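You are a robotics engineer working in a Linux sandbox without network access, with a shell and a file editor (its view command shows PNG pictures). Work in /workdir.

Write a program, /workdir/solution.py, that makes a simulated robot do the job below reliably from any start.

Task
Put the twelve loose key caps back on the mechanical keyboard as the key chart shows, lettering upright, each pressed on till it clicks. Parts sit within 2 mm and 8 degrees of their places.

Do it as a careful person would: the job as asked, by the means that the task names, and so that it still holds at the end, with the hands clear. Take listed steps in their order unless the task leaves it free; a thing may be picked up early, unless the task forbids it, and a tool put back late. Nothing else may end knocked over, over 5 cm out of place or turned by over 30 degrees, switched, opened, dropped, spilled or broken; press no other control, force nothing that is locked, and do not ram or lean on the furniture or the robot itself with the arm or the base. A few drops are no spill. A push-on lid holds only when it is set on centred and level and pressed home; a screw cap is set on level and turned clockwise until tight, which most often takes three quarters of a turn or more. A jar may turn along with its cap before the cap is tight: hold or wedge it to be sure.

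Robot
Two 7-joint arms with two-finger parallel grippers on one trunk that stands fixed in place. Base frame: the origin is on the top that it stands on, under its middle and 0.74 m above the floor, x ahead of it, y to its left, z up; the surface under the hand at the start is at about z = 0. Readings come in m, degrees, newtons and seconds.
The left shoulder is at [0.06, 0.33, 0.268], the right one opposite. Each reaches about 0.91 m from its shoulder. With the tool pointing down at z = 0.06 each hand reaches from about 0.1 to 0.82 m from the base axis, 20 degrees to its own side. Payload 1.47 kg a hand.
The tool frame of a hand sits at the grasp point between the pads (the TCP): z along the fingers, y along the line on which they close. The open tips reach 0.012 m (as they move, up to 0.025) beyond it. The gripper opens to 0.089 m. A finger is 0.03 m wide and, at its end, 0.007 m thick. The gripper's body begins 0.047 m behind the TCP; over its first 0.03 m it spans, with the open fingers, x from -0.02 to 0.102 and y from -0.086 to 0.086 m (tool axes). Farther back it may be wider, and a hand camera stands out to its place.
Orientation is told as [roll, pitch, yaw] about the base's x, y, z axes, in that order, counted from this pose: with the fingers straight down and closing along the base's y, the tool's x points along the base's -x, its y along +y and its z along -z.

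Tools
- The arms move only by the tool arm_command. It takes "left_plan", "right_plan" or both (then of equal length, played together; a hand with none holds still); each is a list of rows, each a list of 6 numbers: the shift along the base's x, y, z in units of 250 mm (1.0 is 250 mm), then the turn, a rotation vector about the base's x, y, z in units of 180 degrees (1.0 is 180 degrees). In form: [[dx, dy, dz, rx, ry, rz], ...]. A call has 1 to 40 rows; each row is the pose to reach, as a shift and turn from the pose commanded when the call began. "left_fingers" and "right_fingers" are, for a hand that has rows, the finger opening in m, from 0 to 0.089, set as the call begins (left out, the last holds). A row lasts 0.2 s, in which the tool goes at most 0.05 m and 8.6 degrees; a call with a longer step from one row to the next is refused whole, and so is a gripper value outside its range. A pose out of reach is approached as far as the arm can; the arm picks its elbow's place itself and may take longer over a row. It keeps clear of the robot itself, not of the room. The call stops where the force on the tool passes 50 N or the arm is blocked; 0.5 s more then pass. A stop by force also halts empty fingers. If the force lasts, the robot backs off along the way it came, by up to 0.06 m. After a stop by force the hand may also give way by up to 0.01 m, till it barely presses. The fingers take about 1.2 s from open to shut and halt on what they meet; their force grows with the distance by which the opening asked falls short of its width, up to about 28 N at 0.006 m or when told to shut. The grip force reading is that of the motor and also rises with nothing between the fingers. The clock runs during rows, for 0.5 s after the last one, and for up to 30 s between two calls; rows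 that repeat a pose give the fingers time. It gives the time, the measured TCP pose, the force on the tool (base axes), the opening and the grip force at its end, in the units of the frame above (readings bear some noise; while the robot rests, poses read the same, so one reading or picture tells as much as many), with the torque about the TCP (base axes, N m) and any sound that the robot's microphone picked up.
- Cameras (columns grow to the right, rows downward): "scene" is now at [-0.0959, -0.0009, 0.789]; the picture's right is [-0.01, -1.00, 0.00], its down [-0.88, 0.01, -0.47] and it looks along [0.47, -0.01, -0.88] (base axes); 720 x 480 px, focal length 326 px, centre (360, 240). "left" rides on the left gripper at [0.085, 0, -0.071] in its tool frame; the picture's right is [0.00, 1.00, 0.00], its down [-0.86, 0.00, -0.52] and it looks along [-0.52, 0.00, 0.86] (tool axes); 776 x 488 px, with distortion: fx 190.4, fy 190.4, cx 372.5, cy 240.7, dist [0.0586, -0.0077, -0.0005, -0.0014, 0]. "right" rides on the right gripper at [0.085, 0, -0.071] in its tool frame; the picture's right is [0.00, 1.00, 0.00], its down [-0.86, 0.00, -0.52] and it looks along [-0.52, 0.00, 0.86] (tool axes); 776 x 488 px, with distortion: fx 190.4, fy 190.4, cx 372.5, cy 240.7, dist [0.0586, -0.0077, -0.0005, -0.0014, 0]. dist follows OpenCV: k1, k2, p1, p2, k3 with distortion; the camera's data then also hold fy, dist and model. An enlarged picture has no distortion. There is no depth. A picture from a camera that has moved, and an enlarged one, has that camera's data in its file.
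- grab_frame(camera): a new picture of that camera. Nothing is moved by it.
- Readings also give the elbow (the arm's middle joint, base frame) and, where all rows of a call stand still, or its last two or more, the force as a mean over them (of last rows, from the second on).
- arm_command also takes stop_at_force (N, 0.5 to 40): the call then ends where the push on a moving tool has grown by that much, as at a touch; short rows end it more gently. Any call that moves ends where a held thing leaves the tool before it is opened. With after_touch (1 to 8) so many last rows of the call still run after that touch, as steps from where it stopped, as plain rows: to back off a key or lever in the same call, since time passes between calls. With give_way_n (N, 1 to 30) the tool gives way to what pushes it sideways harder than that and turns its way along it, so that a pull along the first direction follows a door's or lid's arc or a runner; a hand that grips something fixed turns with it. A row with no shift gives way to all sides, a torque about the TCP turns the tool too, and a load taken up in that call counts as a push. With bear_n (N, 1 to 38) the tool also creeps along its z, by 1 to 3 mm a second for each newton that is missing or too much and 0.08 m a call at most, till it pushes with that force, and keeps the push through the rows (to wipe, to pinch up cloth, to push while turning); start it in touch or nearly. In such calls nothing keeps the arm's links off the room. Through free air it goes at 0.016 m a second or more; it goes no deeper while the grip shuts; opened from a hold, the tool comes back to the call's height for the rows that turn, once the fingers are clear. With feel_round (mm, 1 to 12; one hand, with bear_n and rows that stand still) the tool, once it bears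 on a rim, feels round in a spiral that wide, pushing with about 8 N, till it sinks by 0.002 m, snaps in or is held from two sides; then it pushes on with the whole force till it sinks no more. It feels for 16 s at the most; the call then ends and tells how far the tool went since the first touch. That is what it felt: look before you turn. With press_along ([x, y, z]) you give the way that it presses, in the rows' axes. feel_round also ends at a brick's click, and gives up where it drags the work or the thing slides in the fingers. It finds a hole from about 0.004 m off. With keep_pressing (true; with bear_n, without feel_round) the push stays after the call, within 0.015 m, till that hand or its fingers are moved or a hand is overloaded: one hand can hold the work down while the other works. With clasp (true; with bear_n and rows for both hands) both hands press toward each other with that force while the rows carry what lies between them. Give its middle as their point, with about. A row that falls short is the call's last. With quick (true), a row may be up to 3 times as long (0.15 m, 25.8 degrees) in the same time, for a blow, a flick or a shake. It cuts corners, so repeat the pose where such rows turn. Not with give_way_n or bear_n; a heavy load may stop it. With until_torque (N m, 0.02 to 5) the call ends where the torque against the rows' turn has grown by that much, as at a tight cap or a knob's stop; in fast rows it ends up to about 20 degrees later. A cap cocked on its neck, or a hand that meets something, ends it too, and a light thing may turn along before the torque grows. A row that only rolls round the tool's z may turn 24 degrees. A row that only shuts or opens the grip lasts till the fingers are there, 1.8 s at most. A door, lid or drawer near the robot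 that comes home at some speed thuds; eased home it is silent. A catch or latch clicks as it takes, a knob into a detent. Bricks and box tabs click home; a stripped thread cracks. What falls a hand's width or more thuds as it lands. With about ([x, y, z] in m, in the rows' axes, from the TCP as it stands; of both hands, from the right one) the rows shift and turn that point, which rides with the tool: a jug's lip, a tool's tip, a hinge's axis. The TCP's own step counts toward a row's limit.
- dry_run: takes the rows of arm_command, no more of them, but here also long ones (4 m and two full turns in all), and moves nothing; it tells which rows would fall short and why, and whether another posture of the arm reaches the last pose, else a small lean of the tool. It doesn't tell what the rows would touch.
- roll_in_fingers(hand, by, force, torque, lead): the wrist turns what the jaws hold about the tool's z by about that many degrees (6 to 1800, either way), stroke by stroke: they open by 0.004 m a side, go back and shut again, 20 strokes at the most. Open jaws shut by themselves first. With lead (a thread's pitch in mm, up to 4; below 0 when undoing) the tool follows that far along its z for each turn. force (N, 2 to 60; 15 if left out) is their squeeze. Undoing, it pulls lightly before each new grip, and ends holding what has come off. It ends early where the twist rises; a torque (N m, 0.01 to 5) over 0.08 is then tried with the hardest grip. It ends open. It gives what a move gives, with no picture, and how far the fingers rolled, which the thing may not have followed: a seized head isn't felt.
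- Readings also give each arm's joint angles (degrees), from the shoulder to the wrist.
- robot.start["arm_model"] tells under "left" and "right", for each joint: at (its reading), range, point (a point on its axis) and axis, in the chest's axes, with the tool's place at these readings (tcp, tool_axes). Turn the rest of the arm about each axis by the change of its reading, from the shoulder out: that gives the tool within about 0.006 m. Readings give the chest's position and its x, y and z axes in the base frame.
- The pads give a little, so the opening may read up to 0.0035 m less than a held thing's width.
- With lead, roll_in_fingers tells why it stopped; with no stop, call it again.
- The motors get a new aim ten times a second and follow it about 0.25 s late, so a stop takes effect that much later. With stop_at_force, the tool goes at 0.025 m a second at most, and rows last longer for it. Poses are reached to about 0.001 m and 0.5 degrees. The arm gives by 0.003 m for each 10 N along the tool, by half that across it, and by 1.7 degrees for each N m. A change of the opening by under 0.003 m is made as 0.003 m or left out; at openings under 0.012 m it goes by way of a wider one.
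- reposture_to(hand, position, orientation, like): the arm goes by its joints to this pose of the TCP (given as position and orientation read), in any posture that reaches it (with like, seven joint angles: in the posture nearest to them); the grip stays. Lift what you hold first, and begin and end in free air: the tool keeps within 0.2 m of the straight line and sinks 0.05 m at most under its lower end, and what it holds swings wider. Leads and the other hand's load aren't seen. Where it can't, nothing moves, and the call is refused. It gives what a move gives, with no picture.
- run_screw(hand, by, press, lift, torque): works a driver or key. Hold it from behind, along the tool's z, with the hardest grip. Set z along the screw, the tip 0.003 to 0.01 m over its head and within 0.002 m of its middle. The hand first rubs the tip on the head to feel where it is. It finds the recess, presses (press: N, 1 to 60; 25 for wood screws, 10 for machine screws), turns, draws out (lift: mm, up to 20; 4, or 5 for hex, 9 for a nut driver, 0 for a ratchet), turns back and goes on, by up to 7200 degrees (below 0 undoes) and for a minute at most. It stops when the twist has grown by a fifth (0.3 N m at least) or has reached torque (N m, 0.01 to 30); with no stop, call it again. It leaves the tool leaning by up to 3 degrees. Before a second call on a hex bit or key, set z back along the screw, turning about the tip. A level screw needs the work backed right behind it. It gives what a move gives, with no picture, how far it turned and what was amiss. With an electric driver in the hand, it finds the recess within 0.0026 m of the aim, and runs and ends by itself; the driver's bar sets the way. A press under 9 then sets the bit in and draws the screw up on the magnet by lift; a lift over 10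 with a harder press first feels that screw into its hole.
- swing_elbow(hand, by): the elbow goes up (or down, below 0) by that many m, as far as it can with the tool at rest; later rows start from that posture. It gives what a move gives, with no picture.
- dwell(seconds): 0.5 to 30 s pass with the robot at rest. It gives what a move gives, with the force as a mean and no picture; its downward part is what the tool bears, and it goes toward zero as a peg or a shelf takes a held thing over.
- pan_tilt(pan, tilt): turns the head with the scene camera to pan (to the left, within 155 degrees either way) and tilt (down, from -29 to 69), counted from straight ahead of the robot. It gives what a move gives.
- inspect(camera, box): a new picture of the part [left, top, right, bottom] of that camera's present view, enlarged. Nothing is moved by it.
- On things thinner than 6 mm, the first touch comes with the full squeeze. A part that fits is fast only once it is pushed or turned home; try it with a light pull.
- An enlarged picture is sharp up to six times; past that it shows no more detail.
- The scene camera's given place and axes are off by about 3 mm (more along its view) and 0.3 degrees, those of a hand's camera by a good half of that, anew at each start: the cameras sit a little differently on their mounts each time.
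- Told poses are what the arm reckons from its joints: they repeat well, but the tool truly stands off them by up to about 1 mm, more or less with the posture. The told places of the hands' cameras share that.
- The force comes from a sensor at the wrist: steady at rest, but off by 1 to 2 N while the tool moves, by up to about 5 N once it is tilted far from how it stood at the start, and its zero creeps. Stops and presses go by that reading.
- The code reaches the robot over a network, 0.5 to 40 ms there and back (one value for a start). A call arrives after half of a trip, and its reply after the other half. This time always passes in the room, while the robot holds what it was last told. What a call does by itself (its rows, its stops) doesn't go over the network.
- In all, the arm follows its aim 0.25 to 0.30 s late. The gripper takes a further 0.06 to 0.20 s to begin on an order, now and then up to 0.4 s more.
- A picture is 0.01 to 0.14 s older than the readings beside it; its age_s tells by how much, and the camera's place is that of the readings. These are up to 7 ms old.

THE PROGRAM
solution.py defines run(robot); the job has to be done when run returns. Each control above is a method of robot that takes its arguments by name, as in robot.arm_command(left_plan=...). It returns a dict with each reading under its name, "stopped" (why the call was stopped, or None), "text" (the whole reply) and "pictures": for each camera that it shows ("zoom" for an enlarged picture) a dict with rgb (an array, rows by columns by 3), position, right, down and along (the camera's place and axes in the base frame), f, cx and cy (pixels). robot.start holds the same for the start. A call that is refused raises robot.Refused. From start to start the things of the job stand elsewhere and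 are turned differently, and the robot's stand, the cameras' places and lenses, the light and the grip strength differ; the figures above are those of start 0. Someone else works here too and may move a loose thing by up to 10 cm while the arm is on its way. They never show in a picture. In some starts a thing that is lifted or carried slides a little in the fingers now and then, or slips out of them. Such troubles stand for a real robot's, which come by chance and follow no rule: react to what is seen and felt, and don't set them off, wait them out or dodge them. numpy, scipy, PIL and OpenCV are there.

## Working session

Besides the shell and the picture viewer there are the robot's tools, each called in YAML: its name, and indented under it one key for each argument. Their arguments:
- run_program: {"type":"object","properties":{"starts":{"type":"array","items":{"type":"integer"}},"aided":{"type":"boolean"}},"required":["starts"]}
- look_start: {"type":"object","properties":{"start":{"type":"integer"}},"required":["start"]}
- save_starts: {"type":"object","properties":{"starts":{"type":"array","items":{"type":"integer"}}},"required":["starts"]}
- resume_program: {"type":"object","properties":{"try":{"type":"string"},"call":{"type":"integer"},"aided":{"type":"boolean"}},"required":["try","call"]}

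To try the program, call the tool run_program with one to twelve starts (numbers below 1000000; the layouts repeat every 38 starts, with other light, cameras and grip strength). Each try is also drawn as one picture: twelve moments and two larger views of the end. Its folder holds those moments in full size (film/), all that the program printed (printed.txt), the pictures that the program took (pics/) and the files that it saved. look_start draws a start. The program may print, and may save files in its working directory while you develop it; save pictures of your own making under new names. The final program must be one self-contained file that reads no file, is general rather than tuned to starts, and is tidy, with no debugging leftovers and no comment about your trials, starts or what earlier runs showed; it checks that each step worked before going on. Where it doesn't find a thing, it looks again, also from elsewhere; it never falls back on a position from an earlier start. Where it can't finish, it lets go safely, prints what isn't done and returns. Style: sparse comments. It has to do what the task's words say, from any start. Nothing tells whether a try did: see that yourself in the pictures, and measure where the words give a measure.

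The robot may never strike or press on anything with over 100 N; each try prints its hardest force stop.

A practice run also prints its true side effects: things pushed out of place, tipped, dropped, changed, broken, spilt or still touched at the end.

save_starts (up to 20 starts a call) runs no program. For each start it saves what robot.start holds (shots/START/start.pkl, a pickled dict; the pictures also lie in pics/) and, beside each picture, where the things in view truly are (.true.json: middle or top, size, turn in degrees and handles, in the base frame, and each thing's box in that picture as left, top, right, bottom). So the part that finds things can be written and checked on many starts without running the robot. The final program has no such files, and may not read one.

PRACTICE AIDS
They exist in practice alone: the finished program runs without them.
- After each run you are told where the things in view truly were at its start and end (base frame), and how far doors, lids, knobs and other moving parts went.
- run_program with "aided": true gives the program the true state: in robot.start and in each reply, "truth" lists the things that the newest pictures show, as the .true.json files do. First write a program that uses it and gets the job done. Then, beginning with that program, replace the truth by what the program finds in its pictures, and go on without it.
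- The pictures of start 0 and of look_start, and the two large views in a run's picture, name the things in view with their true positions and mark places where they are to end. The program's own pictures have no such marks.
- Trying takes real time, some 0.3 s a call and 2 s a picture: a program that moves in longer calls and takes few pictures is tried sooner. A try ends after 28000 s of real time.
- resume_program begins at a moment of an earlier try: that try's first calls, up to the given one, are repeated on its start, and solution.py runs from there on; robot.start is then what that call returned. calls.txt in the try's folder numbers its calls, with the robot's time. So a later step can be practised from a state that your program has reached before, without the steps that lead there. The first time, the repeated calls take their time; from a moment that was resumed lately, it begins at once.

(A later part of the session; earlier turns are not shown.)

```bash
cd /workdir; for r in 034_start5 034_start27 034_start35; do grep -E "^F|  row" runs/$r/notes.txt | awk '/^F/{h=($0~/left/)?"L":"R"} /row/{print h, $0}' | cut -c1-110 | head -16; echo; done; grep -h "put down" runs/03*/notes.txt runs/028*/notes.txt | cut -c1-120 | head -40; grep -h DROP runs/*/notes.txt | cut -c1-220
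```

```text
R   row [2, 3, 4, 5, 6, 7] [ 3.6  2.2 -0.8] -0.8 -89.76
R   row [2, 3, 4, 5, 6, 7] [-0.  -0.1 -0. ] -0.8 -89.86
R   row [8, 9, 10, 11, 12] [-0.1  0.2  0. ] -0.8 -89.84
R   row [1] [ 0.4 -0.3  0. ] -0.8 -89.84
R   row [6, 8, 9, 10, 11] [-0.7  0.4  0.1] -0.7 -89.81
R   row [10] [-0.   0.3  0. ] -0.7 -89.81
R   row [2] [ 0.6 -1.   0. ] -0.6 -89.81
R   row [3] [-0.3  0.1 -0. ] -0.6 -89.81
L   row [4, 5, 6, 8, 9] [ 3.1  2.1 -0.7] -0.7 -90.14
L   row [4, 5, 6, 8, 9] [ 0.  -0.   0.1] -0.6 -90.17
L   row [5, 6] [-0.2  0.3  0.6] 0.0 -90.12
L   row [9] [ 0.1 -0.5 -0. ] -0.0 -90.12
L   row [8] [0.2 0.5 0. ] 0.0 -90.12
L   row [5] [-0.5 -0.2 -0. ] 0.0 -90.12

L   row [12] [5.  3.3 0.1] 0.1 -90.0
L   row [12] [0.3 0.1 0. ] 0.1 -90.0
L   row [6, 7, 8, 9, 10, 11] [ 0.1  0.1 -0.9] -0.8 -90.13
L   row [2, 3, 4, 5, 7] [-0.2 -0.3  0.5] -0.3 -90.09
L   row [1, 3, 4, 5] [-0.   0.2 -0.5] -0.9 -90.16
R   row [11] [5.8 3.4 0.1] 0.1 -90.0
R   row [11] [-0.2  0.  -0. ] 0.1 -90.0
R   row [3, 4, 5, 7, 8] [-0.2 -0.2 -0.5] -0.4 -89.91
R   row [7, 8, 9, 10] [-0.1 -0.4  0.7] 0.3 -89.99
R   row [10] [-0.1  0.   0. ] 0.3 -89.99
L   row [8, 9] [-0.1 -1.   1. ] 0.2 -90.24
R   row [4, 5] [ 0.  -0.6  0.5] 0.8 -89.99
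L   row [9] [5.2 0.5 0. ] 0.0 -89.95
L   row [9] [ 0.2 -0.  -0. ] 0.0 -89.95
R   row [5] [5.5 0.3 0. ] 0.0 -89.95
R   row [5] [ 0.1 -0.1  0. ] 0.0 -89.95

L   row [1, 2, 3, 4, 5, 6] [ 4.   1.3 -1. ] -1.0 -90.13
L   row [1, 2, 3, 4, 5, 6] [ 0.   0.  -0.1] -1.0 -90.06
L   row [6, 7, 8, 9, 10, 11] [-0.  -0.2  0. ] -1.0 -90.03
L   row [2, 3, 4, 5, 7] [0.3 0.  0.5] -0.5 -90.29
R   row [11, 12] [3.2 0.1 0.2] 0.2 -89.95
R   row [11, 12] [-0.  -0.1  0.3] 0.5 -89.92
R   row [10, 12] [ 0.  -0.6 -0.3] 0.2 -90.13
R   row [5, 7, 8, 9] [ 0.5  1.1 -0. ] 0.1 -90.06
R   row [3] [ 0.3 -0.2  0. ] 0.1 -90.06
R   row [8, 12] [-0.5 -0.2 -0.2] -0.0 -90.08
R   row [7, 8] [-0.2 -0.3  0.2] 0.2 -90.08
L   row [8] [ 0.1 -0.3 -0. ] -0.5 -90.29
R   row [3, 4, 5] [0.4 0.5 0.1] 0.3 -90.1
R   row [3] [ 0.6  0.5 -0. ] 0.3 -90.1
R   row [4] [ 0.9  1.5 -0. ] -0.0 -90.0
R   row [4] [-0.1 -0.   0. ] -0.0 -90.0

  put down [0.32 0.26 0.  ] -150.0 [ 0.   0.3 -0.1] True
  put down [ 0.23 -0.19  0.  ] 150.0 [-0.2 -0.4 -0.1] False
  put down [ 0.23 -0.22  0.  ] -90.0 [-0.4 -0.  -0.1] True
  put down [ 0.23 -0.19  0.  ] 60.0 [ 0.4  0.  -0. ] False
  put down [ 0.26 -0.19  0.  ] 150.0 [-0.  -0.5  0.1] False
  put down [-0.1   0.14  0.  ] -30.0 [-0.3  0.1 -0.2] True
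  put down [0.26 0.29 0.  ] -60.0 [-0.2  0.5 -0.3] False
  put down [0.26 0.29 0.  ] -150.0 [0.  0.6 0.1] False
  put down [ 0.32 -0.28  0.  ] 120.0 [-0.5 -0.1 -0.1] True
  put down [0.29 0.2  0.  ] 120.0 [0.2 0.2 0.1] True
  put down [ 0.26 -0.31  0.  ] 30.0 [0.2 0.1 0. ] False
  put down [ 0.29 -0.4   0.  ] 180.0 [ 0.6 -0.  -0.7] False
  put down [0.32 0.29 0.  ] 60.0 [-0.2  0.2 -0.2] False
  put down [ 0.35 -0.13  0.  ] 0.0 [-0.7  0.2 11.8] True
  put down [0.29 0.29 0.  ] -60.0 [ 0.3 -0.1  2. ] True
  put down [0.29 0.32 0.  ] -120.0 [ 0.7  0.  -0.3] True
  put down [0.32 0.29 0.  ] -120.0 [0.8 0.  2.5] True
  put down [ 0.35 -0.4   0.  ] -30.0 [ 0.5 -0.2 -0.2] True
  put down [ 0.35 -0.13  0.  ] -90.0 [-0.   0.4  0. ] True
  put down [ 0.23 -0.49  0.  ] 30.0 [ 0.4 -0.1 -0. ] True
  put down [0.23 0.02 0.  ] 30.0 [ 0.2  0.2 -0.1] True
  put down [ 0.14 -0.55  0.  ] 120.0 [-0.3 -0.5  0.1] True
  put down [0.35 0.2  0.  ] -90.0 [ 0.1 -0.   1.5] True
  put down [ 0.26 -0.25  0.  ] -120.0 [-0.1 -0.3  1.3] True
  put down [0.29 0.29 0.  ] 150.0 [0.1 0.1 0.1] True
  put down [0.32 0.29 0.  ] 0.0 [0.4 0.3 0.2] True
  put down [ 0.35 -0.22  0.  ] -120.0 [-0.   0.4 -0. ] True
  put down [0.32 0.26 0.  ] 150.0 [-0.1  0.  -0.1] True
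  put down [ 0.41 -0.22  0.  ] -90.0 [0.  0.8 1.8] True
  put down [ 0.17 -0.07  0.  ] -120.0 [ 0.6  0.2 -0.1] True
  put down [ 0.17 -0.55  0.  ] 60.0 [ 0.5 -0.1  0.6] True
  put down [ 0.32 -0.19  0.  ] -90.0 [ 0.1 -0.4  0. ] True
  put down [0.26 0.29 0.  ] 150.0 [ 0.2 -0.1  0. ] False
  put down [ 0.26 -0.19  0.  ] -90.0 [-0.3  0.   0.1] True
  put down [ 0.26 -0.19  0.  ] 150.0 [-1.3 -0.5 -0.2] True
  put down [0.38 0.32 0.  ] -30.0 [ 0.5 -0.  -0.4] True
  put down [0.29 0.26 0.  ] -120.0 [-0.2 -0.  -0.4] True
  put down [-0.1   0.14  0.  ] -30.0 [-0.1  0.2 -0.1] True
  put down [ 0.23 -0.19  0.  ] -60.0 [-0.  -0.  -0.1] False
  put down [ 0.41 -0.43  0.  ] 90.0 [-0.1 -0.3 -0.2] False
  DROP at [ 0.3346 -0.4781  0.0944] 0.0 stopped (right hand): the held thing left the tool; the commanded pose is now the measured one None
  DROP at [ 0.3166 -0.7333  0.0801] 0.0 stopped in row 3 (right hand): the held thing left the tool; the commanded pose is now the measured one None
  DROP at [ 0.2455 -0.6356  0.0948] 0.0 stopped (right hand): the held thing left the tool; the commanded pose is now the measured one None
  DROP at [ 0.2935 -0.1944  0.0809] 0.0 stopped in row 3 (left hand): the held thing left the tool; the commanded pose is now the measured one None
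```

```bash
cd /workdir; cat runs/034_start0/notes.txt | cut -c1-200 | head -70; cat runs/034_start0/printed.txt | tail
```

```text
  travel left 1 1 off 1.3 t 8.8
  mount left [ 83.526    0.7987 -69.5489] 0.9
  travel right 1 1 off 1.8 t 12.6
  mount right [ 84.6814  -0.4552 -71.4545] 0.9875
@ 9 t 12.6 back off
survey 0.8299 [0.1779 0.0502 0.    ] -89.7875 0.966 [(1, 1.0), (2, 1.0), (3, 1.0), (4, 1.0), (5, 1.0), (6, 0.98), (7, 1.0), (8, 1.0), (9, 1.01), (10, 0.99), (11, 0.95), (12, 0.95)]
@ 20 t 12.6
F12 [0.2891 0.0293 0.    ] -63 Grip(side=180, lean=0, skew=0, offset=-0.0, opening=0.03, flips=False) left [ 21.  -1.  32. 147.   1.  33. -11.] 13
  travel left 2 3 off 3.2 t 20.4
  examine 12 0.985 0.156 [-2.5  1.   0. ] 0.6
  gripped 0.0156 28.3 [0.1 0.2 0.1]
  in hand 12 0.983 p [ 0.4 -0.1 30.6] r 0.1 w 0.0156
@ 31 t 26.9
  travel left 2 2 off 4.4 t 28.8
  row [12] [ 2.9 -0.6 -0. ] -0.0 -89.79
  row [12] [ 0.1 -0.1 -0. ] -0.0 -89.79
  in hand 12 0.983 p [ 0.3 -0.1 30.6] r 0.1 w 0.0156
  seat 12 nb [] rubbed 0 nudge [0. 0.] True
  push True 8.8:0 7.1:-1 6.1:-0 4.8:-1 3.6:0 1.9:2 1.0:2 0.8:6 -0.4:6 xy [-0.1  0.3] F [-1.3  2.8  6.5] 0.0156
  on slot 12 0.982 [-0.5 -0.   0. ] 0.1
@ 56 t 48.6
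F11 [ 0.2839 -0.2622  0.    ] 6 Grip(side=180, lean=0, skew=0, offset=-0.005, opening=0.03, flips=False) left [70. 41.  0. 85. -0. 54. 76.] 0
  travel left 1 1 off 0.5 t 53.6
  mount left [ 83.6252   0.8098 -69.649 ] 1.0
  examine 11 0.986 0.159 [-0.   1.4  0. ] 0.5
  gripped 0.0156 28.4 [-0.  -0.2  0.3]
  in hand 11 0.981 p [ 5.1 -0.2 30.8] r 0.1 w 0.0156
@ 67 t 60.1
  travel left 1 1 off 3.1 t 62.9
  row [11] [0.  0.4 0. ] -0.0 -89.79
  in hand 11 0.981 p [ 5.2 -0.1 30.8] r -0.2 w 0.0156
  seat 11 nb [1] rubbed 0 nudge [0. 0.] True
  push True 9.2:0 8.2:0 6.1:-0 4.8:0 3.6:-0 1.4:0 0.6:1 0.4:5 -0.3:6 xy [-0.   0.6] F [-0.9  3.2  6.4] 0.0156
  on slot 11 0.985 [-0.1  0.1  0. ] 0.2
@ 90 t 82.4
F6 [0.295  0.3715 0.    ] 106 Grip(side=180, lean=0, skew=0, offset=-0.0, opening=0.03, flips=False) left [ 12. -33. -30. 173. -25.  39. 113.] 68
  travel left 2 2 off 2.2 t 89.5
  examine 6 0.989 0.095 [-5.4 -1.2  0. ] 0.5
  gripped 0.016 27.5 [0.3 0.5 0. ]
  in hand 6 0.985 p [-0.3 -0.2 30.5] r -0.1 w 0.016
@ 104 t 99.0
  travel left 2 2 off 1.5 t 103.7
  row [6, 7, 8, 9, 10] [ 0.4  0.5 -0.6] -0.6 -90.03
  in hand 6 0.982 p [-0.2 -0.2 30.5] r 0.0 w 0.016
  seat 6 nb [] rubbed 0 nudge [0. 0.] True
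  push True 9.0:0 7.3:0 6.2:0 4.0:-0 3.0:-0 1.4:2 1.1:6 0.2:6 xy [-0.1 -0. ] F [-1.1  1.2  6.5] 0.016
  on slot 6 0.991 [0.2 0.  0. ] 0.0
@ 125 t 120.3
F10 [0.2283 0.3151 0.    ] 14 Grip(side=270, lean=0, skew=0, offset=0, opening=0.034, flips=False) left [ 88. -38. -62. 165. 132. -47.  -6.] 57
  travel left 2 3 off 1.7 t 129.9
  examine 10 0.980 0.186 [-4.6 -1.3  0. ] 0.1
  gripped 0.016 27.7 [-0.1  0.3 -0.1]
  in hand 10 0.982 p [-0.4 -0.  30.4] r -0.1 w 0.016
@ 140 t 138.9
  SPLIT @ 141 2 left [65.0, -48.0, -34.0, 163.0, 119.0, -39.0, -9.0] [45.0, -49.0, -21.0, 165.0, 74.0, -4.0, -5.0]
  SPLIT @ 141 1 left [65.0, -48.0, -34.0, 163.0, 119.0, -39.0, -9.0] [55.0, -48.0, -27.0, 164.0, 97.0, -22.0, -7.0]
  SPLIT @ 142 1 left [55.0, -48.0, -27.0, 165.0, 96.0, -22.0, -6.0] [45.0, -49.0, -21.0, 165.0, 74.0, -4.0, -5.0]
  SPLIT @ 143 2 left [46.0, -49.0, -21.0, 166.0, 73.0, -4.0, -4.0] [25.0, -50.0, -9.0, 168.0, 29.0, 31.0, -1.0]
  travel left 3 3 off 1.4 t 146.8
  put down [0.32 0.26 0.  ] -150.0 [ 0.   0.3 -0.1] True
@ 150 t 154.1
F10 [0.32 0.26 0.  ] -150 Grip(side=0, lean=0, skew=0, offset=-0.005, opening=0.03, flips=False) left [ 39. -23. -30. 167. -20.  35.  58.] 19
  travel left 3 3 off 3.1 t 158.3
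  examine 10 0.983 0.178 [0.2 0.2 0. ] 0.1
  gripped 0.0156 27.7 [-0.1 -0.6  0.2]
  in hand 10 0.981 p [-4.6 -0.1 30.7] r 0.2 w 0.0156
@ 165 t 169.3
  travel left 1 1 off 3.8 t 172.0
  row [5, 7, 8, 9, 10] [ 0.2 -0.6 -0.1] -0.7 -89.87
  in hand 10 0.982 p [-4.8 -0.1 30.7] r 0.1 w 0.0156
TROUBLE the right arm finds no way
TROUBLE caps are missing
TROUBLE caps are missing
TROUBLE caps are missing
TROUBLE caps are missing
TROUBLE caps are missing
TROUBLE caps are missing
TROUBLE caps are missing
TROUBLE caps are missing
seated 11 missing [2] troubles 9
```

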